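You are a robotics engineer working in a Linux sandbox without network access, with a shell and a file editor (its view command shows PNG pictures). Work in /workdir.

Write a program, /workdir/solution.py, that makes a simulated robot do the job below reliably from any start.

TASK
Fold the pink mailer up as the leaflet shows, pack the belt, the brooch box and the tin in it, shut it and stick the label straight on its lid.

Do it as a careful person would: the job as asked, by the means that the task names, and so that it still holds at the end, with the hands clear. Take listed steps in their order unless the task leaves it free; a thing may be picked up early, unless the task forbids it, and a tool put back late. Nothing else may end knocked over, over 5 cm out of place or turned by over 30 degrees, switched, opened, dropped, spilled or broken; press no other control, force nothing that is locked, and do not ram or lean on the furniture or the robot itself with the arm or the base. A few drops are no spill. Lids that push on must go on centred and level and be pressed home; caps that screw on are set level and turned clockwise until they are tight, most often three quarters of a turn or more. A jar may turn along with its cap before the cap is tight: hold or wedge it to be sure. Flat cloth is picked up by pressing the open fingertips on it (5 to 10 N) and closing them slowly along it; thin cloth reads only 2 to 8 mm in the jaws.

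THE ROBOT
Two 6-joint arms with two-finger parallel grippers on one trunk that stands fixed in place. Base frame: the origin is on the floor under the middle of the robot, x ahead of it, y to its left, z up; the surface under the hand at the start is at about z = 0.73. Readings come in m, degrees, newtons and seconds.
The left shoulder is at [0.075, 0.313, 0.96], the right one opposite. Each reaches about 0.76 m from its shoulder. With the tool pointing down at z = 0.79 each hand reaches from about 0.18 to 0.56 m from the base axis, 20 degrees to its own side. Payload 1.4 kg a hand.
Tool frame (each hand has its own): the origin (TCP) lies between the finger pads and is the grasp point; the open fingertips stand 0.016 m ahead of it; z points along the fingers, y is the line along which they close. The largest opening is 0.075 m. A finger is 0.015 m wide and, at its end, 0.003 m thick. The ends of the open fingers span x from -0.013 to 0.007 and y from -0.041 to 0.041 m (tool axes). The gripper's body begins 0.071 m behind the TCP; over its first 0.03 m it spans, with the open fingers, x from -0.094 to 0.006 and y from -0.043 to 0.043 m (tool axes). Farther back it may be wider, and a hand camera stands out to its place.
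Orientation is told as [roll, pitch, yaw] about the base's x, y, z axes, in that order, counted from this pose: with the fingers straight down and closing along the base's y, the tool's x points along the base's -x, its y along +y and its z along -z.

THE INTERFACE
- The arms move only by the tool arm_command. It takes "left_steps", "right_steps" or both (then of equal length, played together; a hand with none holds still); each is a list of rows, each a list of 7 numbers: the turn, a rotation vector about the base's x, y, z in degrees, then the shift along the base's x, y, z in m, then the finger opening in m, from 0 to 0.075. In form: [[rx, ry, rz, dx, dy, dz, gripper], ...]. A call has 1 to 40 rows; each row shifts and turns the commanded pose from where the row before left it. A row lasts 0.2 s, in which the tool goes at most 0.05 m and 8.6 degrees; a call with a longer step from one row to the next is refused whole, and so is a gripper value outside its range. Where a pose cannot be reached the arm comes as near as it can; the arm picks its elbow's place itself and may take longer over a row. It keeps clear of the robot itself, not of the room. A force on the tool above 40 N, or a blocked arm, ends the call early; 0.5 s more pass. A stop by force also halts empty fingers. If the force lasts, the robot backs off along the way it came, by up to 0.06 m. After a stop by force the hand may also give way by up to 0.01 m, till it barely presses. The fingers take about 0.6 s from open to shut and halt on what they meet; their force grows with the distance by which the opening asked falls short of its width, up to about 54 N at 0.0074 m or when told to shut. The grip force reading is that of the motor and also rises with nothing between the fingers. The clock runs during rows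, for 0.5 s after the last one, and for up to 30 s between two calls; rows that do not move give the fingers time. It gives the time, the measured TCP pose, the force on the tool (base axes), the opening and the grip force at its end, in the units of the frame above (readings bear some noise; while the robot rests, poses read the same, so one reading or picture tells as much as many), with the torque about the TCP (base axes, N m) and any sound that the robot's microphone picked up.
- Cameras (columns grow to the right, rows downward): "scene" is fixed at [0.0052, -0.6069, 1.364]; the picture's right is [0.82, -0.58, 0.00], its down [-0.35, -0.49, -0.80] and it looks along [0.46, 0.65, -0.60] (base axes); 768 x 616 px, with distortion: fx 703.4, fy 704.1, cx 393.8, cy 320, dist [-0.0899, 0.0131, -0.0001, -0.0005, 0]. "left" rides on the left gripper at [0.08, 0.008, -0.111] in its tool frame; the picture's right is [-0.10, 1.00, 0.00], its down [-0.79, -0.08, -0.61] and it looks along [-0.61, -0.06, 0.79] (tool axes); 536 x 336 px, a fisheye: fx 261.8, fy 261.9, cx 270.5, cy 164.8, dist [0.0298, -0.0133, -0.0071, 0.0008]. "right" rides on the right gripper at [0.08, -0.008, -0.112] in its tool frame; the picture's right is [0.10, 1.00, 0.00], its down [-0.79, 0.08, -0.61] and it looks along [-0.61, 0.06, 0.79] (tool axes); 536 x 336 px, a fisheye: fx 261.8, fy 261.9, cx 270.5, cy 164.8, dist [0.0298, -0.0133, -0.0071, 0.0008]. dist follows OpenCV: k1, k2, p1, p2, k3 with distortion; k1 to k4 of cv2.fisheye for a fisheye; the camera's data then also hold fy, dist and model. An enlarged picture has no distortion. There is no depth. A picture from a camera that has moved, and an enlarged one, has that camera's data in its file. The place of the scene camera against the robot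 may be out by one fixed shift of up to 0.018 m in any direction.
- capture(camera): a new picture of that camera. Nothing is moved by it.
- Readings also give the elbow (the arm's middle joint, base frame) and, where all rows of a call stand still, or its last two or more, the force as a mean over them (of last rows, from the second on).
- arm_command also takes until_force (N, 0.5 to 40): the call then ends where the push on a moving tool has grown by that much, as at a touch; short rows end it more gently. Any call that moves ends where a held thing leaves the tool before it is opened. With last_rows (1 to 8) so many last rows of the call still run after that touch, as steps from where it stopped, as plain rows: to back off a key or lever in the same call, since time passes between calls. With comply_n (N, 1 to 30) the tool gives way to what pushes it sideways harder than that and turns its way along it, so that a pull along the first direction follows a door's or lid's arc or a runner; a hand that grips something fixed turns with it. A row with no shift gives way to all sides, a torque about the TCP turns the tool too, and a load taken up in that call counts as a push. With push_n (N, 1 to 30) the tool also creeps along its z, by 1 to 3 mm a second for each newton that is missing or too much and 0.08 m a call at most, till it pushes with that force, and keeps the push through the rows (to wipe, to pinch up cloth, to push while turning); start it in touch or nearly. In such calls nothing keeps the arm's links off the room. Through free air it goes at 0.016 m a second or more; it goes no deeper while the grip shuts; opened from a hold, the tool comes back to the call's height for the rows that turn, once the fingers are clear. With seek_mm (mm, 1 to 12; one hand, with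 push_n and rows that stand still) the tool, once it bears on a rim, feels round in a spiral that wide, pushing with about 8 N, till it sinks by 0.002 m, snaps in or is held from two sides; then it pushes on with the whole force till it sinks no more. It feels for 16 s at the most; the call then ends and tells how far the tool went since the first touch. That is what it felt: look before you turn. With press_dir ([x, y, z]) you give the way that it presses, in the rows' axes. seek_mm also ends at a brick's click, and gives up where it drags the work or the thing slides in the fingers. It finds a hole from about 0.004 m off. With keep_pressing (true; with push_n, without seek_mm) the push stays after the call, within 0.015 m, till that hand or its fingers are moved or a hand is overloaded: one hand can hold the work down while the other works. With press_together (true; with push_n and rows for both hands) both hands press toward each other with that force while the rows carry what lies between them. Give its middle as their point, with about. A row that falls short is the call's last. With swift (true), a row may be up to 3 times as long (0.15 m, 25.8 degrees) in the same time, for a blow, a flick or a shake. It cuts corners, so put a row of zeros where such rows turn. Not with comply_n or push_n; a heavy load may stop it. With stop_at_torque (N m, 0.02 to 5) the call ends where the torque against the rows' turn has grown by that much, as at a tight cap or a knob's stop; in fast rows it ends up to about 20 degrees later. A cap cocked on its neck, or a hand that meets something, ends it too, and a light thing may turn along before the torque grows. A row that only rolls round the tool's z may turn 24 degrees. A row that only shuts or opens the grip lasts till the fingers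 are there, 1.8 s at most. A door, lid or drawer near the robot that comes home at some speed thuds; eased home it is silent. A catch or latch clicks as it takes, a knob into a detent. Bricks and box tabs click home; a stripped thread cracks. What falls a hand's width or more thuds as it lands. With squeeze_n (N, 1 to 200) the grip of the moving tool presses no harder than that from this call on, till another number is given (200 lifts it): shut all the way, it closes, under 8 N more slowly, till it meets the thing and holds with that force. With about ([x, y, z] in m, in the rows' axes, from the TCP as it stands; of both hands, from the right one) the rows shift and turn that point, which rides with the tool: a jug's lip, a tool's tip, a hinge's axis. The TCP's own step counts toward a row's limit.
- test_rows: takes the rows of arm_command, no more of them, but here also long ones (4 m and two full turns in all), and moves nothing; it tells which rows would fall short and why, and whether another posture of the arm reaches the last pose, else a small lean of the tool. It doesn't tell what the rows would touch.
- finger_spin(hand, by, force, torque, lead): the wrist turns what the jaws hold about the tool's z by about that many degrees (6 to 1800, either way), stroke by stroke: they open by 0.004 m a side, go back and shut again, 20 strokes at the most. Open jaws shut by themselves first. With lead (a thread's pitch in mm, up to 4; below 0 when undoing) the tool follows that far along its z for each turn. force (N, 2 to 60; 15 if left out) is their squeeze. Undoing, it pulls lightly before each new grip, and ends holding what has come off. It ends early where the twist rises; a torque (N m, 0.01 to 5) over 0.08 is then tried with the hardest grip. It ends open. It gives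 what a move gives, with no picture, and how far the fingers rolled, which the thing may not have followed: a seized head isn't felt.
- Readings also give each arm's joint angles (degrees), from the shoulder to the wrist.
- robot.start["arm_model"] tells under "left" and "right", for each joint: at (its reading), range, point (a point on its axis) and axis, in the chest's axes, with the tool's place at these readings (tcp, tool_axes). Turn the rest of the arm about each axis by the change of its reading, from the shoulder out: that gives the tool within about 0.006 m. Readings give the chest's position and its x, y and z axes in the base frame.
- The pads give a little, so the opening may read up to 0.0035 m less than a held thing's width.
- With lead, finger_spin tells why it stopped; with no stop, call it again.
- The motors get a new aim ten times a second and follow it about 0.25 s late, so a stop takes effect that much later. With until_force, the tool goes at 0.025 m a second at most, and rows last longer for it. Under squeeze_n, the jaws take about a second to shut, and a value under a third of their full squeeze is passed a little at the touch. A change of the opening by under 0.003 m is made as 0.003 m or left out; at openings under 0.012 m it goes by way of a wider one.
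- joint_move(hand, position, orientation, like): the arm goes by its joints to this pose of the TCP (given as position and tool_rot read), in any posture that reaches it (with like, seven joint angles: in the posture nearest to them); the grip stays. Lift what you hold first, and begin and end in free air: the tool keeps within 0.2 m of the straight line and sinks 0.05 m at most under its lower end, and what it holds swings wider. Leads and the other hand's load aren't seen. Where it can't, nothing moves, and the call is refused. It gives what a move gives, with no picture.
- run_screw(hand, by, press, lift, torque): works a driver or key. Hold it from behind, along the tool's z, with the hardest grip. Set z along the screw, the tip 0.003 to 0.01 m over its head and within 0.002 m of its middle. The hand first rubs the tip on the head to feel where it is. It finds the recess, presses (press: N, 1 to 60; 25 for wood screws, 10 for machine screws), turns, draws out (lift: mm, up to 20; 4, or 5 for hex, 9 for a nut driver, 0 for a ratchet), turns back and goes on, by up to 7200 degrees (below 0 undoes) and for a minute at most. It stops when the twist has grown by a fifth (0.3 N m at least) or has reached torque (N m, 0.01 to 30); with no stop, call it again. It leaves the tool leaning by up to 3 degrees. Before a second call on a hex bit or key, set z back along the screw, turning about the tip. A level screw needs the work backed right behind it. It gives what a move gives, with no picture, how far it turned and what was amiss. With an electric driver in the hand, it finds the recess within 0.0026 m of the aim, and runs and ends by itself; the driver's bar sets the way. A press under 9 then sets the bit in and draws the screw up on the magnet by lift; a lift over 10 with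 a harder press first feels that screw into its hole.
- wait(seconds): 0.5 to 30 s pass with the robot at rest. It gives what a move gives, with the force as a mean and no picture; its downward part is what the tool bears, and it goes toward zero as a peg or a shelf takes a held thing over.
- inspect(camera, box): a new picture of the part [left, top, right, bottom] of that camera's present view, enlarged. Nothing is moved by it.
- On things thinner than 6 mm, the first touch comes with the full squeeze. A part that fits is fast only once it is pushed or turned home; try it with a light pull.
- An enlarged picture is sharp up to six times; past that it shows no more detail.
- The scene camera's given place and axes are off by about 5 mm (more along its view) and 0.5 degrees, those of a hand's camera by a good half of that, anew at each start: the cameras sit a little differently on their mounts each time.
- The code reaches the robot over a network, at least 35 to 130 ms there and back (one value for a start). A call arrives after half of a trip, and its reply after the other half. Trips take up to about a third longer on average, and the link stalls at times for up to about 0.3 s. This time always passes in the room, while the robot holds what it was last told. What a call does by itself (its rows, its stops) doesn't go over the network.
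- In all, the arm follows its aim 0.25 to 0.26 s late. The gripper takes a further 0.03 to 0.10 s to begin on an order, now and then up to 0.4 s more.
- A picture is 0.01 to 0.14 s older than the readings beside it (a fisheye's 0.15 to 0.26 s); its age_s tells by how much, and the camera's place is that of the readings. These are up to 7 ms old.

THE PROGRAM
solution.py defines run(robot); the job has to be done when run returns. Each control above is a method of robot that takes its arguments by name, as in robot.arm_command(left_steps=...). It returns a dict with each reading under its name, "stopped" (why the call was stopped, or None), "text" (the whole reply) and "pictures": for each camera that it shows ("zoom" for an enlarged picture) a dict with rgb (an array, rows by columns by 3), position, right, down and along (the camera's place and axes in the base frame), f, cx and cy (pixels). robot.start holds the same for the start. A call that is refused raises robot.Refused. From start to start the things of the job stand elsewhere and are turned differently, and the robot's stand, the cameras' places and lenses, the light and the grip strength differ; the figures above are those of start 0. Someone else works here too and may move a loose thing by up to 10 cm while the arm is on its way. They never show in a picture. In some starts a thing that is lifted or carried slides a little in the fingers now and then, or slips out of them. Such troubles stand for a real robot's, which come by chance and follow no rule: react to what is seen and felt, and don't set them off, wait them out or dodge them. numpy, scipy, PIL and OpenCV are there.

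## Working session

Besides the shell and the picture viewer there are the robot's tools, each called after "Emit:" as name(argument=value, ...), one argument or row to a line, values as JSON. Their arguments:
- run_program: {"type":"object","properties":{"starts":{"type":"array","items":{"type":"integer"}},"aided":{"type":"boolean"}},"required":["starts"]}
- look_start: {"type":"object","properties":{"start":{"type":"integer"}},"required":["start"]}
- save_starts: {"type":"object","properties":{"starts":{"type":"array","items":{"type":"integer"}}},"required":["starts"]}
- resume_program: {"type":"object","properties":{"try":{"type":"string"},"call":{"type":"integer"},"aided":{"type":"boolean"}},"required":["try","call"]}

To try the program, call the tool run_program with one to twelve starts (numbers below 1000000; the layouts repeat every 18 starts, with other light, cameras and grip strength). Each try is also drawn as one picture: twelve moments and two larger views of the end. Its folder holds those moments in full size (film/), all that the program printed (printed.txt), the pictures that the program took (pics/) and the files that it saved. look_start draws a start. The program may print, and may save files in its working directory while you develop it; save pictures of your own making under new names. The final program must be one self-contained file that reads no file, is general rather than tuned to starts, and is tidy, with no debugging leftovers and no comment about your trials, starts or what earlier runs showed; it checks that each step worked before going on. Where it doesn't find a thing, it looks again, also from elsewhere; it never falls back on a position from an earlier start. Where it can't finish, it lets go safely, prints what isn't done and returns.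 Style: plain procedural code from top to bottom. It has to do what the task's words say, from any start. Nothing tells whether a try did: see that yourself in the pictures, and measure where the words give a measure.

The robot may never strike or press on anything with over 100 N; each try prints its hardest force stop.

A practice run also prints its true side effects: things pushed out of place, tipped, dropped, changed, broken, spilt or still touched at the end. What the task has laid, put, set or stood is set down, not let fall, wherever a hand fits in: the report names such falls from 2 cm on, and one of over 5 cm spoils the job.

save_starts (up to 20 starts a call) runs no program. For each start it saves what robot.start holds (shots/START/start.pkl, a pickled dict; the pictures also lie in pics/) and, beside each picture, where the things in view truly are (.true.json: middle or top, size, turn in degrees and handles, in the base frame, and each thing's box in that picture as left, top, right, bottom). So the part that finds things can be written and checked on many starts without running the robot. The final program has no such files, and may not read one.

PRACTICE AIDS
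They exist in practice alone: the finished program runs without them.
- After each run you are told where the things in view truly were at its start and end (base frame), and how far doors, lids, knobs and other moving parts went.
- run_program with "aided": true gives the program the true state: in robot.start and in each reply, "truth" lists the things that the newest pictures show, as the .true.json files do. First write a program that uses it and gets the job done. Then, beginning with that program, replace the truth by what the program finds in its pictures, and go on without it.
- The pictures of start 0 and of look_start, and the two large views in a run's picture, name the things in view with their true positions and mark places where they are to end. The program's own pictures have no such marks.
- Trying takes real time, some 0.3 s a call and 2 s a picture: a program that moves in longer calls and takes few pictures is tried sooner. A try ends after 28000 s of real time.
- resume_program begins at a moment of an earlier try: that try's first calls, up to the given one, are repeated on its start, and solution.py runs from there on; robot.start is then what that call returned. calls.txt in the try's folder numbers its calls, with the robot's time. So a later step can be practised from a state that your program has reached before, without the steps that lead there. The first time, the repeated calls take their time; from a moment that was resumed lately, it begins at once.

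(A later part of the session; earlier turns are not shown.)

```bash
cd /workdir; cat src/40_vision.py src/50_start.py src/60_moves.py
```

```text
# ---------------------------------------------------------------- pictures

def camera_pose(view):
    """Where a hand's camera truly was, by the present calibration."""
    hand, q = view["camera"], view["q"]
    p, R = forward(hand, q + joint_error(hand, q, view["load"]))[:2]
    mount = ARM[hand]["mount"]
    return p + R @ (view["mounted"][0] + mount[:3]), R @ turn(mount[3:]) @ view["mounted"][1]


def take(camera):
    view = dict(STATE["robot"].capture(camera=camera)["pictures"][camera], camera=camera)
    u, _, v = np.linalg.svd(np.array([view["right"], view["down"], view["along"]]).T)
    view.update(eye=1000 * np.array(view["position"]), axes=u @ v)
    if camera in HANDS:
        p, R = read_pose(camera)
        view.update(q=read_joints(camera), load=ARM[camera]["load"], gap=read_gap(camera),
                    mounted=(R.T @ (view["eye"] - p), R.T @ view["axes"]))
        view["eye"], view["axes"] = camera_pose(view)
    add_features(view)
    return view


def add_features(view):
    """'pink' is high on the card; 'hidden' marks the border and what is as dark as a gripper."""
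    rgb = view["rgb"].astype(np.float32)
    pink = cv2.GaussianBlur((rgb[..., 0] + rgb[..., 2]) / 2 - 0.8 * rgb[..., 1], (0, 0), 0.8)
    light = cv2.GaussianBlur(rgb.mean(2), (0, 0), 1.5)
    hue = cv2.GaussianBlur((rgb[..., 0] + rgb[..., 2]) / 2 - rgb[..., 1], (0, 0), 2)
    dark = (light < 0.5 * np.median(light[hue >= np.percentile(hue, 96)])).astype(np.uint8)
    hidden = cv2.dilate(cv2.morphologyEx(dark, cv2.MORPH_OPEN, np.ones((7, 7))), np.ones((9, 9)))
    hidden[:2] = hidden[-2:] = hidden[:, :2] = hidden[:, -2:] = 1
    view.update(pink=pink, hidden=hidden.astype(np.float32))


def project(view, points, eye=None, camera_axes=None):
    """Pixels of points; far outside the picture for those that the lens cannot see."""
    q = (points - (view["eye"] if eye is None else eye)) @ (view["axes"] if camera_axes is None else camera_axes)
    radius = np.hypot(q[..., 0], q[..., 1]) + 1e-9
    angle = np.arctan2(radius, q[..., 2])
    k = view.get("dist", np.zeros(5))
    if view.get("model") == "fisheye":
        seen, t = angle < 1.25, angle
        scale = t * (1 + k[0] * t ** 2 + k[1] * t ** 4 + k[2] * t ** 6 + k[3] * t ** 8) / radius
    else:
        seen, t = angle < 0.9, np.tan(angle)
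        scale = t * (1 + k[0] * t ** 2 + k[1] * t ** 4 + k[4] * t ** 6) / radius
    scale = np.where(seen, scale, 5 / radius)
    return np.stack([view["f"] * scale * q[..., 0] + view["cx"],
                     view.get("fy", view["f"]) * scale * q[..., 1] + view["cy"]], -1)


def sample(image, pixels):
    flat = pixels.reshape(len(pixels), -1, 2).astype(np.float32)
    values = cv2.remap(image, flat[..., 0], flat[..., 1], cv2.INTER_LINEAR, borderMode=cv2.BORDER_REPLICATE)
    return values.reshape(pixels.shape[:-1] + image.shape[2:])


def plane_grid(xs, ys, z):
    x, y = np.meshgrid(xs, ys, indexing="ij")
    return np.stack([x, y, np.full_like(x, z, dtype=float)], -1)


# ---------------------------------------------------------------- finding the flat blank

def search_blank(view):
    """(score, place, yaw) of the flat blank, to a few centimetres."""
    cell = 5.0
    grid = plane_grid(np.arange(0, 900, cell), np.arange(-650, 550, cell), MAILER["place"][2])
    pixels = project(view, grid)
    rgb = sample(view["rgb"], pixels).astype(np.float32)
    seen = (sample(view["hidden"], pixels) < 0.5).astype(np.float32)
    pink = ((rgb[..., 0] + rgb[..., 2]) / 2 - rgb[..., 1]) / (rgb.mean(2) + 20)
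    pink = np.clip(pink - np.percentile(pink[seen > 0], 35), 0, 0.07) * seen
    best = (0.0, MAILER["place"], MAILER["yaw"])
    for yaw in np.arange(-150.0, -29, 4):
        inside = np.zeros((131, 131), np.float32)
        for panel in PANELS.values():
            corners = panel["outline"] @ turn(yaw * UP)[:2, :2].T / cell + 65
            cv2.fillPoly(inside, [np.round(corners[:, ::-1]).astype(np.int32)], 1)
        around = cv2.dilate(inside, np.ones((13, 13))) - inside
        sums = [cv2.filter2D(image, -1, mask, borderType=cv2.BORDER_CONSTANT)
                for mask in (inside, around) for image in (pink, seen)]
        score = (sums[0] / (sums[1] + 50) - sums[2] / (sums[3] + 50)) * np.sqrt(np.abs(sums[1] * sums[3]))
        at = np.unravel_index(score.argmax(), score.shape)
        if score[at] > best[0]:
            best = (float(score[at]), grid[at], yaw)
    return best


def cut_edges(mailer, eye):
    """Points on the cut edges that the eye sees, steps along and out from them, and which have no card behind."""
    frames = panel_frames(mailer)
    points, along, out, slots = [], [], [], []
    for name, (R, t) in frames.items():
        cuts = PANELS[name]["cuts"]
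        face = np.sign((eye - t) @ R[:, 2]) * CARD / 2 * R[:, 2]
        points.append(cuts[:, :2] @ R[:, :2].T + t + face)
        along.append(cuts[:, 2:] @ R[:, :2].T)
        out.append((cuts[:, :1:-1] * (1, -1)) @ R[:, :2].T)
        slots += [name == "base"] * len(cuts)
    points, along, out = np.vstack(points), np.vstack(along), np.vstack(out)
    seen = first_hit(frames, eye, points - 0.3 * out) > 0.99
    free = np.isinf(first_hit(frames, eye, points + 4 * out)) | slots
    return points[seen], along[seen], out[seen], free[seen]


def edge_pixels(view, points, along, out, eye=None, camera_axes=None):
    """Pixels of edge points and the edges' outward normals in the picture."""
    pixels, ahead, beside = (project(view, points + step, eye, camera_axes) for step in (0, along, out))
    normals = unit((ahead - pixels)[:, ::-1] * (1, -1) + 1e-9)
    return pixels, normals * np.where(((beside - pixels) * normals).sum(1) < 0, -1, 1)[:, None]


def nearest_drop(view, pixels, normals, reach):
    """Along each normal, how far off the picture's pink falls most steeply, and by how much."""
    steps = np.arange(-reach - 1, reach + 1.1, 0.5)
    line = pixels[:, None] + steps[:, None] * normals[:, None]
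    profile = np.mean([sample(view["pink"], line + k * normals[:, None, ::-1] * (1, -1)) for k in (-1, 0, 1)], 0)
    steps = steps[2:-2]
    drop = (profile[:, :-4] - profile[:, 4:]) * (1 - sample(view["hidden"], line[:, 2:-2]))
    best = np.clip((drop * np.exp(-0.5 * (steps / reach) ** 2)).argmax(1), 1, len(steps) - 2)
    before, peak, after = (drop[np.arange(len(best)), best + k] for k in (-1, 0, 1))
    shift = 0.25 * np.clip((before - after) / np.minimum(before - 2 * peak + after, -1e-6), -2, 2)
    return steps[best] + shift, peak * (sample(view["hidden"], pixels) < 0.1)


def locate_camera(view, doubt):
    """Fit the camera's pose to the flat blank's edges. Gives (eye, axes, covariance), or None."""
    eye, camera_axes = view["eye"], view["axes"]
    points, along, out, free = cut_edges(MAILER, eye)
    soft = cv2.GaussianBlur(view["pink"], (0, 0), 3)

    def contrast(swing):
        pixels, normals = edge_pixels(view, points[free], along[free], out[free], eye, camera_axes @ turn(swing))
        a, b = pixels - 4 * normals, pixels + 4 * normals
        return ((sample(soft, a) - sample(soft, b)) * (1 - sample(view["hidden"], a)) * (1 - sample(view["hidden"], b))).sum()

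    swings = np.arange(-doubt, doubt + 0.1, 1.5)
    camera_axes = camera_axes @ turn(max(((a, b, c) for a in swings for b in swings for c in swings[::2]), key=contrast))
    prior = np.diag(4 / vec(12, 12, 12, 3, 3, 3) ** 2)
    for reach in (12, 8, 5, 3, 3):
        pixels, normals = edge_pixels(view, points, along, out, eye, camera_axes)
        shift, drop = nearest_drop(view, pixels, normals, reach)
        if (drop > 0).sum() < 80:
            return None
        use = (drop > max(1.5, 0.25 * np.percentile(drop[drop > 0], 85))) & (free | (reach <= 3))
        found = (pixels + shift[:, None] * normals)[use]

        def misses(x):
            return ((project(view, points[use], eye + x[:3], turn(x[3:]) @ camera_axes) - found) * normals[use]).sum(1)

        for _ in range(4):
            miss = misses(np.zeros(6))
            slope = np.array([(misses(0.01 * e) - miss) / 0.01 for e in np.eye(6)]).T
            weighted = slope / (1 + (miss / max(0.5, reach / 5)) ** 2)[:, None]
            information = weighted.T @ slope + prior
            x = -np.linalg.solve(information, weighted.T @ miss + prior @ np.r_[eye - view["eye"], 0, 0, 0])
            eye, camera_axes = eye + x[:3], turn(x[3:]) @ camera_axes
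    if (np.abs(miss) < 1).sum() < max(90, 0.72 * len(miss)):
        return None
    return eye, camera_axes, 2 * np.linalg.inv(information)


def fingertip_corner(view, side):
    """The corner of a fingertip that the hand's own camera sees against what lies ahead, in tool axes."""
    return vec(4.3, side * (view["gap"] / 2 + 2.0), 0)


def find_fingertip(view, side):
    """Pixel of an open fingertip, if it stands out against a light ground."""
    u, v = np.round(project(view, fingertip_corner(view, side), *view["mounted"])).astype(int)
    patch = view["rgb"][v - 20:v + 20, u - 24:u + 24].astype(np.float32).mean(2)
    patch = cv2.resize(patch, None, fx=4, fy=4, interpolation=cv2.INTER_CUBIC)
    finger, ground = np.percentile(patch[-24:], 8), np.median(patch[:60])
    if ground < 1.8 * finger or np.percentile(patch[:24], 2) < 0.7 * ground:
        return None
    dark = cv2.morphologyEx((patch < (finger + ground) / 2).astype(np.uint8), cv2.MORPH_OPEN, np.ones((9, 9)))
    parts = cv2.connectedComponents(dark)[1]
    rows, columns = np.nonzero(parts == np.bincount(parts[-1], dark[-1]).argmax())
    top = columns[rows < rows.min() + 12]
    off = vec((top.mean() - 1.5) / 4 - 24, (rows.min() - 2) / 4 - 20)
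    return vec(u, v) + off if np.ptp(top) <= 40 and np.linalg.norm(off) < 14 else None


def adjust_arms(views, touches=()):
    """Find the joints' offsets and sag, the cameras' mounts and the blank's place that explain all views and touches."""
    place, yaw = vec(*MAILER["place"][:2], TABLE), MAILER["yaw"]
    tips = {}
    for view in views:
        for side, pixel in view["tips"].items():
            tips.setdefault((view["camera"], side), (view, []))[1].append(pixel)

    def misses(x):
        for hand, values in zip(HANDS, USUAL_ERRORS + ERROR_SPREAD * x[4:].reshape(2, 3, 6)):
            ARM[hand].update(zip(("offset", "sag", "mount"), values))
        MAILER.update(place=place + x[:3] * (40, 40, 0.7), yaw=yaw + 8 * x[3])
        frame, out = turn(MAILER["yaw"] * UP), [x]
        for view in views:
            eye, camera_axes = camera_pose(view)
            seen_eye, seen_axes, whiten = view["seen"]
            miss = whiten @ np.r_[eye - on_mailer(*seen_eye), rotvec(camera_axes @ (frame @ seen_axes).T)]
            out.append(miss / (1 + miss @ miss / 25) ** 0.25)
        for (hand, side), (view, pixels) in tips.items():
            mount, (eye, camera_axes) = ARM[hand]["mount"], view["mounted"]
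            pixel = project(view, fingertip_corner(view, side), eye + mount[:3], turn(mount[3:]) @ camera_axes)
            out.append((pixel - np.median(pixels, 0)) / 0.6)
        for hand, q, load in touches:
            p, R = forward(hand, q + joint_error(hand, q, load))[:2]
            miss = (p[2] - overhang(R) - MAILER["place"][2] - CARD) / 0.5
            out.append([miss / (1 + miss ** 2 / 9) ** 0.4])
        return np.concatenate(out)

    misses(least_squares(misses, np.zeros(4 + 2 * USUAL_ERRORS.size), xtol=1e-4, ftol=1e-4).x)
    for hand in HANDS:
        q = ARM[hand]["q"]
        ARM[hand]["aim"] = pose(*forward(hand, q + joint_error(hand, q))[:2], ARM[hand]["aim"]["gap"])


def study(view, doubt):
    """Add to a hand's view where its camera stood on the blank and where its fingertips showed."""
    located = locate_camera(view, doubt)
    if located is None:
        return False
    eye, camera_axes, covariance = located
    play = jacobian(view["camera"], view["q"], eye) * vec(0.08, 0.08, 0.1, 0.15, 0.15, 0.15)
    whiten = np.linalg.cholesky(np.linalg.inv(covariance + play @ play.T + np.diag([0.1] * 3 + [0.002] * 3))).T
    view["seen"] = (in_mailer(eye), turn(-MAILER["yaw"] * UP) @ camera_axes, whiten)
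    tips = {side: find_fingertip(view, side) for side in (1, -1) if view["gap"] > 70}
    view["tips"] = {side: pixel for side, pixel in tips.items() if pixel is not None}
    return True


# ---------------------------------------------------------------- first look and calibration

def leaning(hand, point, tilt, roll=0.0, swing=0.0):
    """Tool axes that point down and, by the tilt, away from the shoulder."""
    out = turn(swing * UP) @ unit((point - SHOULDER[hand]) * (1, 1, 0))
    z = sin(tilt) * out - cos(tilt) * UP
    return turn(roll * z) @ axes(z, -out)


def find_blank():
    """Look from above, from several places if need be, until the blank's outline fits a picture."""
    for x, y in ((290, 110), (360, 170), (250, 40), (330, 260)):
        for hand in HANDS[::-1]:
            point = vec(x, -y * SIDE[hand], 930)
            travel(hand, pose(point, leaning(hand, point, 8, 0, -15 * SIDE[hand]), 75), rest=2)
            view = take(hand)
            _, MAILER["place"], MAILER["yaw"] = search_blank(view)
            if study(view, 4.5):
                adjust_arms([view])
                return view
            travel(hand, home(hand))
    raise Failed("the flat mailer was not found")


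def calibration_poses(hand, view):
    """Varied poses from which the hand's camera sees much of the blank."""
    chance = np.random.default_rng(1)
    edges = cut_edges(MAILER, view["eye"])[0]
    ways = []
    for roll in np.tile([-75, -40, 0, 40, 75], 150):
        point = on_mailer(*chance.uniform((-150, -120, 115), (150, 80, 150)))
        way = pose(point, leaning(hand, point, chance.uniform(0, 40), roll, chance.uniform(-50, 50)), 75)
        pixels = project(view, edges, point + way["R"] @ view["mounted"][0], way["R"] @ view["mounted"][1])
        shown = ((np.abs(pixels - (view["cx"], 105)) < (230, 95)).all(1)).mean()
        if (shown > 0.55 and sum(r == roll for r, _ in ways) < 2 and inverse(hand, point, way["R"])[1] > 12
                and clearance(hand, way) > 45):
            ways.append((roll, way))
    return [way for _, way in sorted(ways, key=lambda item: inverse(hand, item[1]["p"], item[1]["R"])[0][5])]


def touch_blank(hand):
    """Joint readings with the fingertips resting on the card, which tell their height."""
    touches = []
    for x, y in ((110, 0), (20, 120), (20, -85)):
        point = on_mailer(SIDE[hand] * x, y, CARD)
        tilts = [t for t in range(0, 50, 8) if inverse(hand, point + 30 * UP, leaning(hand, point, t))[1] > 12]
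        ways = [pose(point, leaning(hand, point, tilt, roll)) for tilt in tilts for roll in (0, 50, -50)]
        ways = [way for way in ways if room_gaps(hand, way, []).min() > 25]
        if ways:
            press_on(hand, shifted(ways[0], overhang(ways[0]["R"]) * UP), 4)
            touches.append((hand, read_joints(hand), ARM[hand]["load"]))
            let_go(hand)
    travel(hand, home(hand))
    return touches


def calibrate():
    """The blank, whose outline is known, serves to measure where the hands truly are."""
    for hand in HANDS:
        aim = ARM[hand]["aim"]
        move({hand: pose(aim["p"] + UP * max(0, 940 - aim["p"][2]), aim["R"], aim["gap"])})
        jump(hand, home(hand))
    views = [find_blank()]
    for hand in (views[0]["camera"], other(views[0]["camera"])):
        good = 0
        for way in calibration_poses(hand, views[0]):
            travel(hand, way, rest=2)
            view = take(hand)
            if study(view, 3 if good > 2 else 7.5):
                views.append(view)
                good += 1
                if good == 3:
                    adjust_arms(views)
        travel(hand, home(hand))
        note("calibration views", hand, good)  #dev
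        if good < 4:
            raise Failed(f"the {hand} hand's camera does not make out the mailer")
    adjust_arms(views)
    touches = []
    for hand in HANDS:
        jump(hand, home(hand))
        touches += touch_blank(hand)
    adjust_arms(views, touches)
    note("calibrated", MAILER["place"], MAILER["yaw"], [(ARM[h]["offset"], ARM[h]["mount"]) for h in HANDS])  #dev
    note("touch misses", [round(forward(h, q + joint_error(h, q, l))[0][2] - 733 - overhang(forward(h, q)[1]), 1) for h, q, l in touches])  #dev
    return views


# ---------------------------------------------------------------- ways of handling the card

def tool(z, x):
    """Tool axes from directions in the mailer's frame."""
    return axes(along_mailer(*z), along_mailer(*x))


def slanted(tilt, heading, roll=0.0):
    """Tool axes that point down and, by the tilt, along a heading in the mailer's frame (0 is X, 90 is Y)."""
    out = vec(cos(heading), sin(heading), 0)
    R = tool(sin(tilt) * out - cos(tilt) * UP, -out)
    return turn(roll * R[:, 2]) @ R


def overhang(R, thickness=3.0):
    """How far the lowest corner of a fingertip lies under the middle of its end."""
    return 4.0 * abs(R[2, 0]) + thickness * abs(R[2, 1])


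def shifted(way, shift=(0, 0, 0), **changes):
    return {**way, "p": way["p"] + shift, **changes}


def slack(way, rise=0.0):
    return shifted(way, rise * UP, force=np.zeros(3), torque=np.zeros(3))


def land(hand, way):
    """From above a place, come down gently and then press as the waypoint says."""
    move({hand: slack(way, 5)}, speed=8, rest=0)
    move({hand: [slack(way, -1.5), shifted(way, force=-4 * UP)]}, speed=1.5, push=1, rest=0)
    return move({hand: way}, push=3)


def press_on(hand, way, force):
    travel(hand, slack(way, 25), rest=0)
    land(hand, shifted(way, force=-force * UP))
    show(hand, "press")  #dev


def let_go(hand, rise=25):
    way = ARM[hand]["aim"]
    move({hand: [slack(way), slack(way, 8), slack(way, rise)]}, speed=10, rest=0)


def hold(hand, spots, beside, folds, force=18.0, gaps=(60, 40, 0)):
    """Press the mailer down at one of some spots, out of the way of the other hand and of the coming folds."""
    best, least = None, np.inf
    for rank, gap in enumerate(gaps):
        level = (np.abs(JAW_LINE[:, 2]) < 0.02) | (gap == 0)
        for x, y in spots:
            k = knot((x, y, CARD), -UP, [{}, *folds], -force * UP, gap, only=level & (POINTING[:, 2] < -0.55))
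            stances, cost, _ = knot_costs(hand, k, beside)
            way = knot_pose(k, stances)
            cost = cost + crowding(hand, slack(way, 25), k["shapes"][:1], beside[:1]) + 60 * rank
            cost = cost + 0.01 * np.degrees(np.arccos(-POINTING[stances, 2])) ** 2
            if len(cost) and cost.min() < least:
                best, least = knot_pose(k, stances[cost.argmin()]), cost.min()
    note("hold", hand, least)  #dev
    if best is None:
        raise Failed(f"there is no room for the {hand} hand to hold the mailer")
    press_on(hand, best, force)
```

```bash
cd /workdir; cat exp.py exp2.py
```

```text
def pry_path(point,normal,side,top,chord,away=4.0,down=16.0,lean=4.0):
    point,normal=on_mailer(*point,0),along_mailer(*unit(normal),0)
    R=axes(-cos(2.3)*UP-sin(2.3)*normal,side*cross(normal,UP))
    A=-int(np.sign(normal@R[:,1])); heel=point+(away-75)*normal+CARD*UP; hinge=cross(normal,UP)
    def at(lift=0,gap=75,F=0,H=0,share=1,angle=0,**k):
        return dict(pose(heel+lift*UP,turn(angle*hinge)@R,gap,-F*UP-H*normal,A),finger=A*share,**k)
    g=75-away
    return [at(25),at(5),at(F=down,share=0.3),at(gap=g,F=down,H=lean,share=0.3,shut=chord-6),*(at(gap=g-a/12,F=down+2+a/4,H=lean,angle=a,shut=chord-6) for a in np.arange(0,top+1,4.0))]
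def pry(hand,point,normal,chord,top=28,squeeze=12,**how):
    path=roomiest(hand,[pry_path(point,normal,s,top,chord,**how) for s in (1,-1)]); A=path[0]['finger']
    travel(hand,path[0],rest=0); move({hand:path[1]},speed=8); settle(hand)
    land(hand,path[2]); show(hand,'land',-A)
    move({hand:path[3]},speed=2,rest=4,squeeze_n=squeeze)
    move({hand:path[4:]},spin=3); snap(hand); show(hand,f'up {read_gap(hand):.1f}',-A)
    ok=read_gap(hand)>chord-2
    w=shifted(path[-1],shut=75); u=shifted(w,force=np.zeros(3))
    move({hand:[w,w,u,shifted(u,8*UP),dict(path[0],p=path[0]['p']+top*0.7*UP)]},speed=8,push=6,squeeze_n=200)
    return ok
def blade(p,psi,s):
    return tool((-s*cos(p)*cos(psi),cos(p)*sin(psi),-sin(p)),(0,-1,0))
def back_path(s,p,psi,p1,psi1,r1):
    def at(th,X,F=0.7):
        r=np.interp(th,(0,30,120,138),(186,188,178,r1)); R=blade(np.interp(th,(50,130),(p,p1)),np.interp(th,(50,130),(psi,psi1)),s)
        return pose(on_mailer(s*X,54+r*cos(th),max(6,r*sin(th))),R,0,F*along_mailer(0,-sin(th),cos(th)))
    w=at(0,95,F=0)
    return [shifted(w,30*UP),w,at(0,56,F=0),at(10,54),at(20,50)]+[at(th,45) for th in (*range(30,131,10),138)]+[at(142,45,2),at(146,45,3)]
def raise_back(hand):
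    s=SIDE[hand]; o=other(hand)
    path=roomiest(hand,[back_path(s,p,psi,p1,psi1,r1) for r1 in (85,105,125) for p in (24,28,32) for psi in (15,25,35) for p1,psi1 in ((55,0),(50,15),(65,15))],shapes=[],beside=[])
    travel(hand,path[0],rest=0)
    hold(o,[(0,-10),(-s*30,-10)],path[:12:3]+path[11:12],[{'back wall':a,'lid':6} for a in (70,86)],force=16)
    move({hand:path[1]},speed=6); settle(hand)
    move({hand:path[2]},speed=4); show(hand,'under')
    move({hand:path[3:12]},speed=10); closeup(); show(hand,'first')
    move({hand:[slack(w) for w in path[11:4:-1]]},speed=12); closeup(); show(hand,'eased')
    let_go(o); MAILER['folds']['back wall']=45
    hold(o,[(-s*170,0),(-s*150,0),(-s*160,-15),(-s*185,-10)],path[6::3]+path[-1:],[{'back wall':a} for a in (70,90,110,125,140,150)],force=16,gaps=(60,45))
    for a,b in((6,12),(12,16),(16,19)):
        move({hand:path[a:b]},speed=10); closeup(); show(hand,'sweep')
    pause(5); closeup(); show(hand,'dwelt')
    back=[slack(w) for w in path[:8:-1]]
    move({hand:back+[shifted(back[-1],along_mailer(s*70,0,20))]},speed=12)
    let_go(o); MAILER['folds'].update({'back wall':81,'lid':0})
    travel(o,home(o))
def front_path(x,tilt,swing,side,top=152):
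    R=slanted(tilt,90+swing,90*side); B=int(np.sign(R[:,1]@along_mailer(0,-1,0)))
    down=unit(along_mailer(0,sin(tilt),-cos(tilt)))
    def at(th,away=0,radial=0,along=0):
        out,ahead=along_mailer(0,-cos(th),sin(th)),along_mailer(0,sin(th),cos(th))
        edge=on_mailer(x,-54,1.5)+60.7*out-1.5*ahead
        depth=np.interp(th,(9,45),(9.5,16))
        p=edge+depth*(down if th<90-tilt else -out)+away*along_mailer(0,-1,0)
        return pose(p,slanted(tilt+np.interp(th,(90,140),(0,14)),90+swing,90*side),np.interp(th,(60,100),(75,30)),-radial*out+along*ahead,B)
    w=at(9,12)
    return [shifted(w,25*UP),w,at(9,1),at(9,0,5)]+[at(th,0,np.interp(th,(20,45),(4,0)),2.5) for th in (*range(15,top-4,6),top)]
def raise_front(hand):
    s=SIDE[hand]; o=other(hand)
    path=roomiest(hand,[front_path(25*s,t,sw*s,side) for t in (25,20,16) for sw in (0,15) for side in (1,-1)],beside=[])
    travel(hand,path[0],rest=0)
    hold(o,[(10*s,30),(-10*s,30)],path[::4]+path[-1:],[{'front wall':a} for a in (90,120,142)],force=20,gaps=(0,))
    move({hand:path[1]},speed=5); settle(hand); f=path[0]['finger']
    move({hand:path[2:4]},speed=3,push=2); snap(hand); show(hand,'touch',f)
    for a,b in ((4,7),(7,12),(12,20),(20,99)):
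        move({hand:path[a:b]},speed=6); snap(hand); show(hand,'sweep',f)
    pause(5); closeup(); show(hand,'dwelt',f)
    back=[slack(w) for w in path[:12:-1]]
    move({hand:back+[shifted(back[-1],45*UP)]},speed=10)
    let_go(o); MAILER['folds']['front wall']=87
    travel(o,home(o))
def pinch_front(hand):
    s=SIDE[hand]
    def path(x,tilt):
        w=pose(on_mailer(s*x,-54,36),slanted(tilt,90+90*s),32)
        return [shifted(w,45*UP),w]
    p=roomiest(hand,[path(x,t) for t in (38,30,22) for x in (38,30)])
    travel(hand,p[0],rest=0); move({hand:p[1]},speed=10); settle(hand)
    move({hand:shifted(p[1],gap=3.0,shut=0)},rest=3,squeeze_n=200); closeup(); show(hand,f'pinched {read_gap(hand):.1f}')
    MAILER['folds']['front wall']=90; bear(hand,10)
def bear(hand,F):
    move({hand:shifted(ARM[hand]['aim'],force=-F*UP)},push=3,rest=0)
def unpinch(hand):
    bear(hand,0); w=ARM[hand]['aim']; w=pose(w['p'],w['R'],30)
    move({hand:[w,w,shifted(w,(78-in_mailer(w['p'])[2])*UP)]},speed=12,rest=0)
def pinch_ear(hand):
    s=SIDE[hand]; a0=MAILER['folds']['back wall']
    def at(a,gap,F=0,**k):
        p=vec(s*84,54,1.5)+28*vec(0,cos(a),sin(a))+21*vec(0,-sin(a),cos(a))
        return dict(pose(on_mailer(*p),slanted(a-46,90),gap,-F*UP),**k)
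    w=at(a0,34)
    travel(hand,shifted(w,45*UP-20*w['R'][:,2]),rest=0); move({hand:w},speed=10); settle(hand)
    move({hand:at(a0,3,shut=0)},rest=3,squeeze_n=200); closeup(); show(hand,f'pinched {read_gap(hand):.1f}')
    move({hand:[at(a,3,shut=0) for a in np.linspace(a0,91,4)]+[at(91,3,10,shut=0)]},spin=3,push=3); closeup(); show(hand,f'upright {read_gap(hand):.1f}')
    MAILER['folds']['back wall']=91
def fold_ear(hand,end,top=160):
    s=SIDE[hand]; name=f'{hand} {end} ear'; e=1 if end=='back' else -1
    R,t=folded()[end+' wall']; M=turn(MAILER['yaw']*UP)
    hinge=in_mailer(R@vec(85*s,e*64,0)+t); X=vec(s,0,0); N=R[:,2]@M
    def at(a,r=40,away=0,F=1.2,rise=0):
        out,push=cos(a)*X+sin(a)*N,-sin(a)*X+cos(a)*N
        p=hinge+r*out-(1.5+away)*push
        return knot(p+rise*UP,push,{name:a},F*push,only=POINTING@push>-0.5,panel=name)
    knots=[at(0,62,12,0,25),at(0,56,12,0),at(0,42,10,0)]+[at(a) for a in np.linspace(0,top,12)]
    path=plan(hand,knots)
    travel(hand,path[0],rest=0); move({hand:path[1:3]},speed=8,rest=0)
    move({hand:path[3:9]},speed=8); closeup(); show(hand,'ear')
    move({hand:path[9:]},speed=8); pause(3); closeup(); show(hand,'ear')
    back=[slack(w) for w in path[:6:-1]]
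    move({hand:back+[shifted(back[-1],along_mailer(s*25,0,25))]},speed=12,rest=0)
    MAILER['folds'][name]=92
def rocked(way,s,angle):
    T=turn(angle*along_mailer(0,-s,0)); c=on_mailer(-s*88,0,0)
    return {**way,'p':c+T@(way['p']-c),'R':T@way['R']}
def roll_side(hand):
    s=SIDE[hand]; o=other(hand); X=vec(s,0,0)
    def d(a): return cos(a)*X+sin(a)*UP
    def shape(a,u=0): return {hand+' outer wall':a,hand+' wall top':u/2,hand+' inner wall':u/2}
    def stroke(f0,i0):
        def way(p,push,a,F,gap=0):
            R=turn(np.interp(a,(20,135,195,240),(i0,23,20,3))*along_mailer(0,s,0))@slanted(np.interp(a,(90,220),(f0,48)),90)
            p=p-push*(1.5+np.abs(along_mailer(*push)@R)@(4.5,1.5,0))
            return pose(on_mailer(*p),R,gap,F*along_mailer(*push),s)
        def lift(a,r,F=0.8): return way(88*X+1.5*UP+r*d(a),d(a+90),a,F)
        def roll(u):
            p=88*X+63*UP+7*d(90+u/2)+38*d(90+u)+vec(0,np.interp(u,(0,120),(0,28)),0)
            return way(p,d(180+u),90+u,1.5,min((94+np.interp(u,(90,140),(12,0))-s*p[0])*np.interp(u,(15,60),(0,1)),75))
        return [shifted(lift(14,158,0),15*UP),lift(14,148,0),lift(14,116,0)]+[lift(a,np.interp(a,(20,90),(116,107))) for a in (22,32,43,54,66,78,90)]+[roll(u) for u in range(15,136,15)]
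    path=roomiest(hand,[stroke(f,i) for f in (35,25,45,15) for i in (30,20,40)],[folded(shape(45))]*0+[{k:v for k,v in folded().items() if not (k.startswith(hand) and 'wall' in k)}]); grip=ARM[o]['aim']
    travel(hand,path[0],rest=0)
    move({o:[slack(grip),rocked(slack(grip),s,13)]},spin=2.5); closeup(); show(o,'rocked')
    move({hand:path[1:3]},speed=8,rest=0)
    move({o:[slack(grip),grip],hand:path[3]},spin=2); closeup(); show(hand,'under',s)
    move({hand:path[4:16]},speed=7,rest=0); show(hand,f'roll {read_gap(hand):.1f}',s)
    move({hand:path[16:]+[astride(s,22,0,79,28)]},speed=5,squeeze_n=6); closeup(); show(hand,f'roll {read_gap(hand):.1f} {heard()}',s)
def astride(s,z,F=0,X=84.5,gap=10,**k): return dict(pose(on_mailer(s*X,32,z),slanted(48,90),gap,-F*UP),**k)
def click_side(hand):
    s=SIDE[hand]
    def tell(tag):
        h=heard(); r=STATE['reply']; closeup(); show(hand,f'{tag} {read_gap(hand):.1f} {r.get(hand+"_grasp_force")} {h} {r.get(hand+"_wrist_force")}',s); return 'click' in h
    move({hand:astride(s,16,0,79,28)},speed=4); tell('low')
    move({hand:astride(s,18,0,84.5,10,shut=0)},speed=3,rest=4,squeeze_n=200); ok=tell('hard')
    for F,sq in((0,9),(12,9),(18,9),(24,9),(24,6),(24,3)):
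        if ok: break
        move({hand:astride(s,11 if F else 18,F,84.5,10,shut=0)},speed=3,push=3,rest=3,squeeze_n=sq); ok=tell(f'press {F} {sq}')
    expect(ok)
    move({hand:astride(s,16,10,shut=0)},speed=2,squeeze_n=200)
    MAILER['folds'].update({hand+' outer wall':90,hand+' wall top':90,hand+' inner wall':90,'back wall':88,'front wall':89})
def heard():
    return STATE['reply'].get('heard') or ''
def slide(hand,place,yaw):
    w=ARM[hand]['aim']; T=turn((yaw-MAILER['yaw'])*UP)
    goal={**w,'p':place+T@(w['p']-MAILER['place']),'R':T@w['R']}
    move({hand:[slack(w),slack(w,2),slack(goal,2),slack(goal),goal]},speed=10,spin=3); MAILER.update(place=place,yaw=yaw)
def nudge_back(hand,top=97):
    s=SIDE[hand]; a0=MAILER['folds']['back wall']
    def at(a,X=100,away=0,F=0.5,sh=None):
        out,push=vec(0,cos(a),sin(a)),vec(0,-sin(a),cos(a))
        return knot(vec(s*X,54,1.5)+125*out-(1.5+away)*push,push,{'back wall':sh or a},F*push,only=POINTING@push>-0.5)
    path=plan(hand,[at(a0,150,15,0),at(a0,125,15,0),at(a0,100,15,0)]+[at(a) for a in np.linspace(a0,top,5)])
    travel(hand,path[0],rest=0); move({hand:path[1:3]},speed=10,rest=0)
    move({hand:path[3:]},speed=8); closeup(); show(hand,'nudged')
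    move({hand:[slack(w) for w in path[::-1]]},speed=12); closeup(); show(hand,'left')
    MAILER['folds']['back wall']=82
L,Rr='left','right'
def s_cal(): calibrate(); sync()
def s_pryfront():
    ROOM['feeder']=(vec(453,-326,767),-121,vec(62,62,40))
    for i in range(3):
        ok=pry(Rr,(35,-114.7),(0,-1),61,24); sync()
        if ok: break
def s_front():
    raise_front(Rr); travel(Rr,home(Rr)); sync()
def s_pryback():
    for i in range(3):
        ok=pry(L,(-99,111.6),(0,1),58,28 if i else 20); sync()
        if ok and i: break
def s_back():
    raise_back(L); travel(L,home(L)); sync()
def s_rears():
    ROOM['tray']=(vec(389,281,741),-86,vec(55,130,11))
    MAILER['folds'].update({'back wall':80,'lid':0,'left back ear':0})
    pinch_front(L); sync(); slide(L,vec(350,-15,MAILER['place'][2]),-90); sync(); fold_ear(Rr,'front'); fold_ear(Rr,'back'); sync()
    if MAILER['folds']['back wall']<74: nudge_back(Rr)
    unpinch(L); travel(L,home(L)); pinch_front(Rr); sync()
def s_lears():
    fold_ear(L,'front'); fold_ear(L,'back'); sync(); nudge_back(L); expect(min(v for k,v in TRUTH.items() if 'ear' in k)>80)
def s_lroll():
    unpinch(Rr); pinch_ear(Rr); roll_side(L)
def s_lclick():
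    click_side(L); unpinch(Rr); sync()
def s_rroll():
    roll_side(Rr)
def s_rclick():
    click_side(Rr); unpinch(L); travel(L,home(L)); unpinch(Rr); travel(Rr,home(Rr)); sync(); closeup(130)
STEPS=[s_cal,s_pryfront,s_front,s_pryback,s_back,s_rears,s_lears,s_lroll,s_lclick,s_rroll,s_rclick]

THINGS={}
def press_home(hand):
    s=SIDE[hand]
    move({hand:[astride(s,16,0,83,18),astride(s,11,20,83,18)]},speed=3,push=4,rest=2,squeeze_n=200); closeup(); show(hand,'home')
def pack(name,width,tilt,X,Y,push=0,square=False):
    hand='left'; place,yaw=THINGS[name]
    R=slanted(tilt,90); ahead=along_mailer(0,1,0); lift=6.0
    spins=[wrap(yaw-MAILER['yaw']+a) for a in (0,180)] if square else sorted(range(-180,180,15),key=abs)
    def pick(a):
        T=turn(a*UP); w=pose(place+lift*UP+T@ahead*tilt/12,T@R,75)
        return [shifted(w,50*UP),w]
    tray=ROOM.pop('tray'); path=roomiest(hand,[pick(a) for a in spins]); ROOM['tray']=tray
    travel(hand,path[0],rest=0); move({hand:shifted(path[1],18*UP)},speed=12); settle(hand); snap(hand)
    move({hand:path[1]},speed=4,rest=0); held=shifted(path[1],gap=width,shut=0)
    move({hand:held},rest=5,squeeze_n=20); snap(hand); show(hand,f'grip {read_gap(hand):.1f} {STATE["reply"].get(hand+"_grasp_force")}')
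    move({hand:shifted(held,45*UP)},speed=10,rest=0)
    down=dict(held,p=on_mailer(X,Y+tilt/12,CARD+lift),R=R)
    travel(hand,shifted(down,along_mailer(0,-8,85)),bulk=24); settle(hand); snap(hand); show(hand,f'over {read_gap(hand):.1f}')
    move({hand:[shifted(down,55*UP),shifted(down,8*UP)]},speed=8,rest=0); move({hand:shifted(down,-1*UP,force=-2*UP)},speed=2,push=1); snap(hand); show(hand,'down'); things()
    free=pose(down['p'],R,width+6)
    move({hand:[free,free,shifted(free,24*UP)]},speed=6,rest=0,squeeze_n=200)
    if push:
        s=np.sign(push); w=pose(on_mailer(X-s*(width/2+11),Y+tilt/12,CARD+30),R)
        end=shifted(w,along_mailer(push-X+s*8,0,-23))
        move({hand:[shifted(free,24*UP,gap=0),w]},speed=10,rest=0); move({hand:[shifted(w,-23*UP),end]},speed=5); snap(hand); show(hand,'pushed')
        move({hand:shifted(end,along_mailer(-s*6,0,0))},rest=0)
    move({hand:shifted(ARM[hand]['aim'],along_mailer(0,-6,65))},speed=12,rest=0); snap(hand); things()
def things():
    T=truth(); note(*[f"{n}{in_mailer(1000*vec(*T[n]['centre'])).round()} {T[n]['yaw']:.0f} t{T[n]['tilt']}" for n in('belt','brooch box','tin') if n in T])
def find_things():
    T=truth(STATE['robot'].start)
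    for n in('belt','brooch box','tin'):
        THINGS[n]=(1000*vec(*T[n]['centre'])+T0.get('d',0)*vec(1,1,0)-vec(0,0,8+730-MAILER['place'][2]),T[n]['yaw'])
def s_pack():
    find_things()
    pack('belt',52,36,-20,20,-47); pack('brooch box',50,38,20,24,46,True); pack('tin',46,23,0,-12); travel(L,home(L)); sync(); closeup(130); things()
def softness(hand,direction):
    slopes=direction@jacobian(hand,ARM[hand]['q'])[:3]
    return float((np.degrees(slopes)/1000/STIFFNESS)@slopes)
def flap_axes(name,spot):
    """In the mailer's frame: a point of a flap's crease, the way out along the unfolded flap, and the way it folds."""
    R,t=folded({name:0})[name]; M=turn(MAILER['yaw']*UP)
    return in_mailer(R@vec(*spot,0)+t),R@PANELS[name]['out']@M,R[:,2]@M
def follow(hand,path,hinge,axis,stride=2,most=3.0):
    """Push a flap round its crease, as hard as it takes to keep up with the waypoints, while the other hand bears the push."""
    hinge,axis,extra,moved=on_mailer(*hinge),along_mailer(*axis),0.0,np.zeros(3)
    holder=other(hand); grip=ARM[holder]['aim']; p0,R0=true_pose(holder)
    def brace(w):
        back=-0.8*w['force']*(1,1,0)
        return dict(grip,force=grip['force']+back,torque=cross(w['p']-grip['p'],back)/1000)
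    for i in range(0,len(path),stride):
        part,lag=path[i:i+stride],0.0
        for _ in range(3):
            ways=[shifted(w,moved,force=turn(-lag/2*axis)@(w['force']+extra*unit(w['force']))) for w in part]
            move({hand:ways,holder:[brace(w) for w in ways]},speed=8,push=2,rest=0)
            p,R=true_pose(holder); moved=p+R@R0.T@(hinge-p0)-hinge
            w=part[-1]; p,R=true_pose(hand); tip=w['finger']*w['gap']/2
            aimed,got=cross(axis,w['p']+tip*w['R'][:,1]-hinge),cross(axis,p+tip*R[:,1]-hinge-moved)
            lag=angle_of(got@aimed,cross(got,aimed)@axis)
            show(hand,f'lag {lag:.0f} r {np.linalg.norm(got):.0f} extra {extra:.1f} moved {moved.round()}',w['finger'])
            last,extra=extra,float(np.clip(extra+0.7*np.radians(lag)*np.linalg.norm(aimed)/softness(hand,unit(aimed)),-1.0,most))
            if lag<10 or last==most: break
            part=part[-1:]
    return grip
def fold_flap(hand,name,spot,top,forces,reach=42,give=0):
    """Fold a flap over with the shut fingers, while the other hand holds the mailer."""
    hinge,out,N=flap_axes(name,spot); axis=cross(out,N)
    def at(a,r=reach,away=0,F=1,rise=0):
        push=-sin(a)*out+cos(a)*N
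        p=hinge+r*(cos(a)*out+sin(a)*N)-(1.5+away)*push+F*give*np.interp(a,(0,20,60),(0,1,0))*N
        return knot(p+rise*UP,push,{name:a},F*np.interp(a,(55,90),forces)*push,only=POINTING@push>-0.5,panel=name)
    path=plan(hand,[at(0,72,15,0,15),at(0,reach,12,0),at(0,F=0)]+[at(a) for a in np.linspace(0,top,11)[1:]])
    travel(hand,path[0],rest=0); move({hand:path[1]},speed=10); settle(hand); move({hand:path[2]},speed=6,rest=0)
    grip=follow(hand,path[3:],hinge,axis,1)
    pause(2); closeup(); show(hand,name)
    back=[slack(w) for w in path[:6:-1]]; MAILER['folds'][name]=0.6*(top-8)
    move({hand:back+[shifted(back[-1],35*along_mailer(*out)+15*UP)],other(hand):grip},speed=12,rest=0)
def on_panel(name,x,y):
    R,t=folded()[name]; return in_mailer(R@vec(x,y,0)+t)
def panel_axes(name):
    return (turn(-MAILER['yaw']*UP)@folded()[name][0]).T
def pinch_lid(hand):
    s=SIDE[hand]; X,U,N=panel_axes('lid')
    def path(pitch,y,flip):
        R=tool(-s*cos(pitch)*X-sin(pitch)*U,flip*U); w=pose(on_mailer(*on_panel('lid',s*63,y)),R,36)
        return [shifted(w,-82*R[:,2]),shifted(w,-40*R[:,2]),w]
    bare={k:v for k,v in folded({'tuck':100}).items() if k not in('lid',hand+' lid wing')}
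    p=roomiest(hand,[path(pitch,y,f) for pitch,y in((22,146),(30,145),(38,143)) for f in (1,-1)],[bare])
    travel(hand,p[0],rest=0); settle(hand); move({hand:p[1:]},speed=10); settle(hand)
    move({hand:shifted(p[2],gap=3.0,shut=0)},rest=3,squeeze_n=200); closeup(); show(hand,f'pinched {read_gap(hand):.1f}')
    bear(hand,10); return p
def release(hand,p):
    move({hand:slack(ARM[hand]['aim'])},push=3,rest=0); move({hand:[p[-1],*p[::-1]]},speed=12,rest=0,squeeze_n=200)
def s_tuck():
    STATE['p']=pinch_lid(Rr); fold_flap(L,'tuck',(-30,218.5),122,(6,3),45); sync()
def s_lwing():
    expect(TRUTH['tuck flap']>50)
    fold_flap(L,'left lid wing',(-77.5,168),165,(2.3,1.2)); sync()
    release(Rr,STATE['p']); sync()
def pinch_tuck(hand):
    s=SIDE[hand]; X,U,N=panel_axes('tuck'); grip=on_panel('tuck',s*35,240)
    def path(b,flip):
        z=-s*sin(b)*X-cos(b)*U; R=tool(z,flip*cross(z,N)); w=pose(on_mailer(*grip),R,30)
        return [shifted(w,-62*R[:,2]),w]
    bare={k:v for k,v in folded().items() if k!='tuck'}
    p=roomiest(hand,[path(b,f) for b in (45,35,55,25,65) for f in (1,-1)],[bare])
    travel(hand,p[0],rest=0); settle(hand); move({hand:p[1]},speed=10); settle(hand)
    move({hand:shifted(p[1],gap=3.0,shut=0)},rest=3,squeeze_n=200); closeup(); show(hand,f'pinched {read_gap(hand):.1f}')
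    lever=on_mailer(*on_panel('lid',s*20,218.5))-p[1]['p']
    move({hand:shifted(ARM[hand]['aim'],force=-6*UP,torque=cross(lever,-6*UP)/1000)},push=2,rest=0); return p
def s_rwing():
    p=pinch_tuck(L); fold_flap(Rr,'right lid wing',(77.5,168),165,(2.6,1.2)); sync(); release(L,p); sync()
def shut_lid(hand):
    s=SIDE[hand]; hinge=on_panel('lid',0,115); lean=MAILER['folds']['back wall']-90
    def d(a): return vec(0,-sin(a),cos(a))
    def stroke(side,flip,t0):
        def way(b,tilt,gap,force):
            j=d(90+tilt); R=tool(cos(side)*d(180+tilt)-s*sin(side)*vec(1,0,0),vec(flip*s,0,0))
            return pose(on_mailer(*(b+gap/2*j)),R,gap,along_mailer(*force))
        def both(lid,tuck,tilt,force,wide=0,rise=0):
            corner=hinge+103.5*d(lid); a=corner+37*d(lid+tuck)+1.5*d(lid+tuck-90); j=d(90+tilt); n=d(lid-90)
            gap=(1.5-(a-corner)@n)/(-j@n)
            return way(a-(gap+wide)*j+rise*UP,tilt,gap+wide,vec(0,*force))
        def one(lid,tilt,gap,F=3.5): return way(hinge+72*d(lid)+1.5*d(lid-90),tilt,gap,-F*UP)
        t=MAILER['folds']['tuck']
        return [both(0,t,t0,(0,0),10,35),both(0,t,t0,(0,0),10,6),both(0,t,t0,(0,0),8),both(0,90,t0,(0,-4),6),both(0,105,t0,(0.3,-4.5),5),both(2,122,t0,(0.3,-4.5),0)]+[both(l,np.interp(l,(0,60),(122,114)),np.interp(l,(0,60),(t0,30)),(-np.interp(l,(15,40),(2,0)),np.interp(l,(15,45),(-4.5,-2.5)))) for l in (10,20,30,40,50,58,64,69)]+[one(71,15,44),one(74,0,48),one(82,0,52),one(90,0,52),one(90,0,52,9)]
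    path=roomiest(hand,[stroke(sd,f,t0) for t0 in (-14,-6) for sd in (0,15,30) for f in (1,-1)],[])
    travel(hand,path[0],rest=0); move({hand:path[1]},speed=8); settle(hand)
    for a,b in((2,6),(6,8),(8,11),(11,14),(14,16),(16,18),(18,19)):
        move({hand:path[a:b]},speed=7,push=2); h=heard(); closeup(); show(hand,f'lid {read_gap(hand):.1f} {h}')
    expect(TRUTH.get('lid',90)>80 and TRUTH['tuck flap']>70); let_go(hand,70); sync()
def s_shut():
    expect(TRUTH['right lid wing']>85); travel(L,home(L)); sync(); shut_lid(Rr); travel(Rr,home(Rr)); sync(); closeup(130); things()
STEPS=STEPS+[s_pack,s_tuck,s_lwing,s_rwing,s_shut]
```

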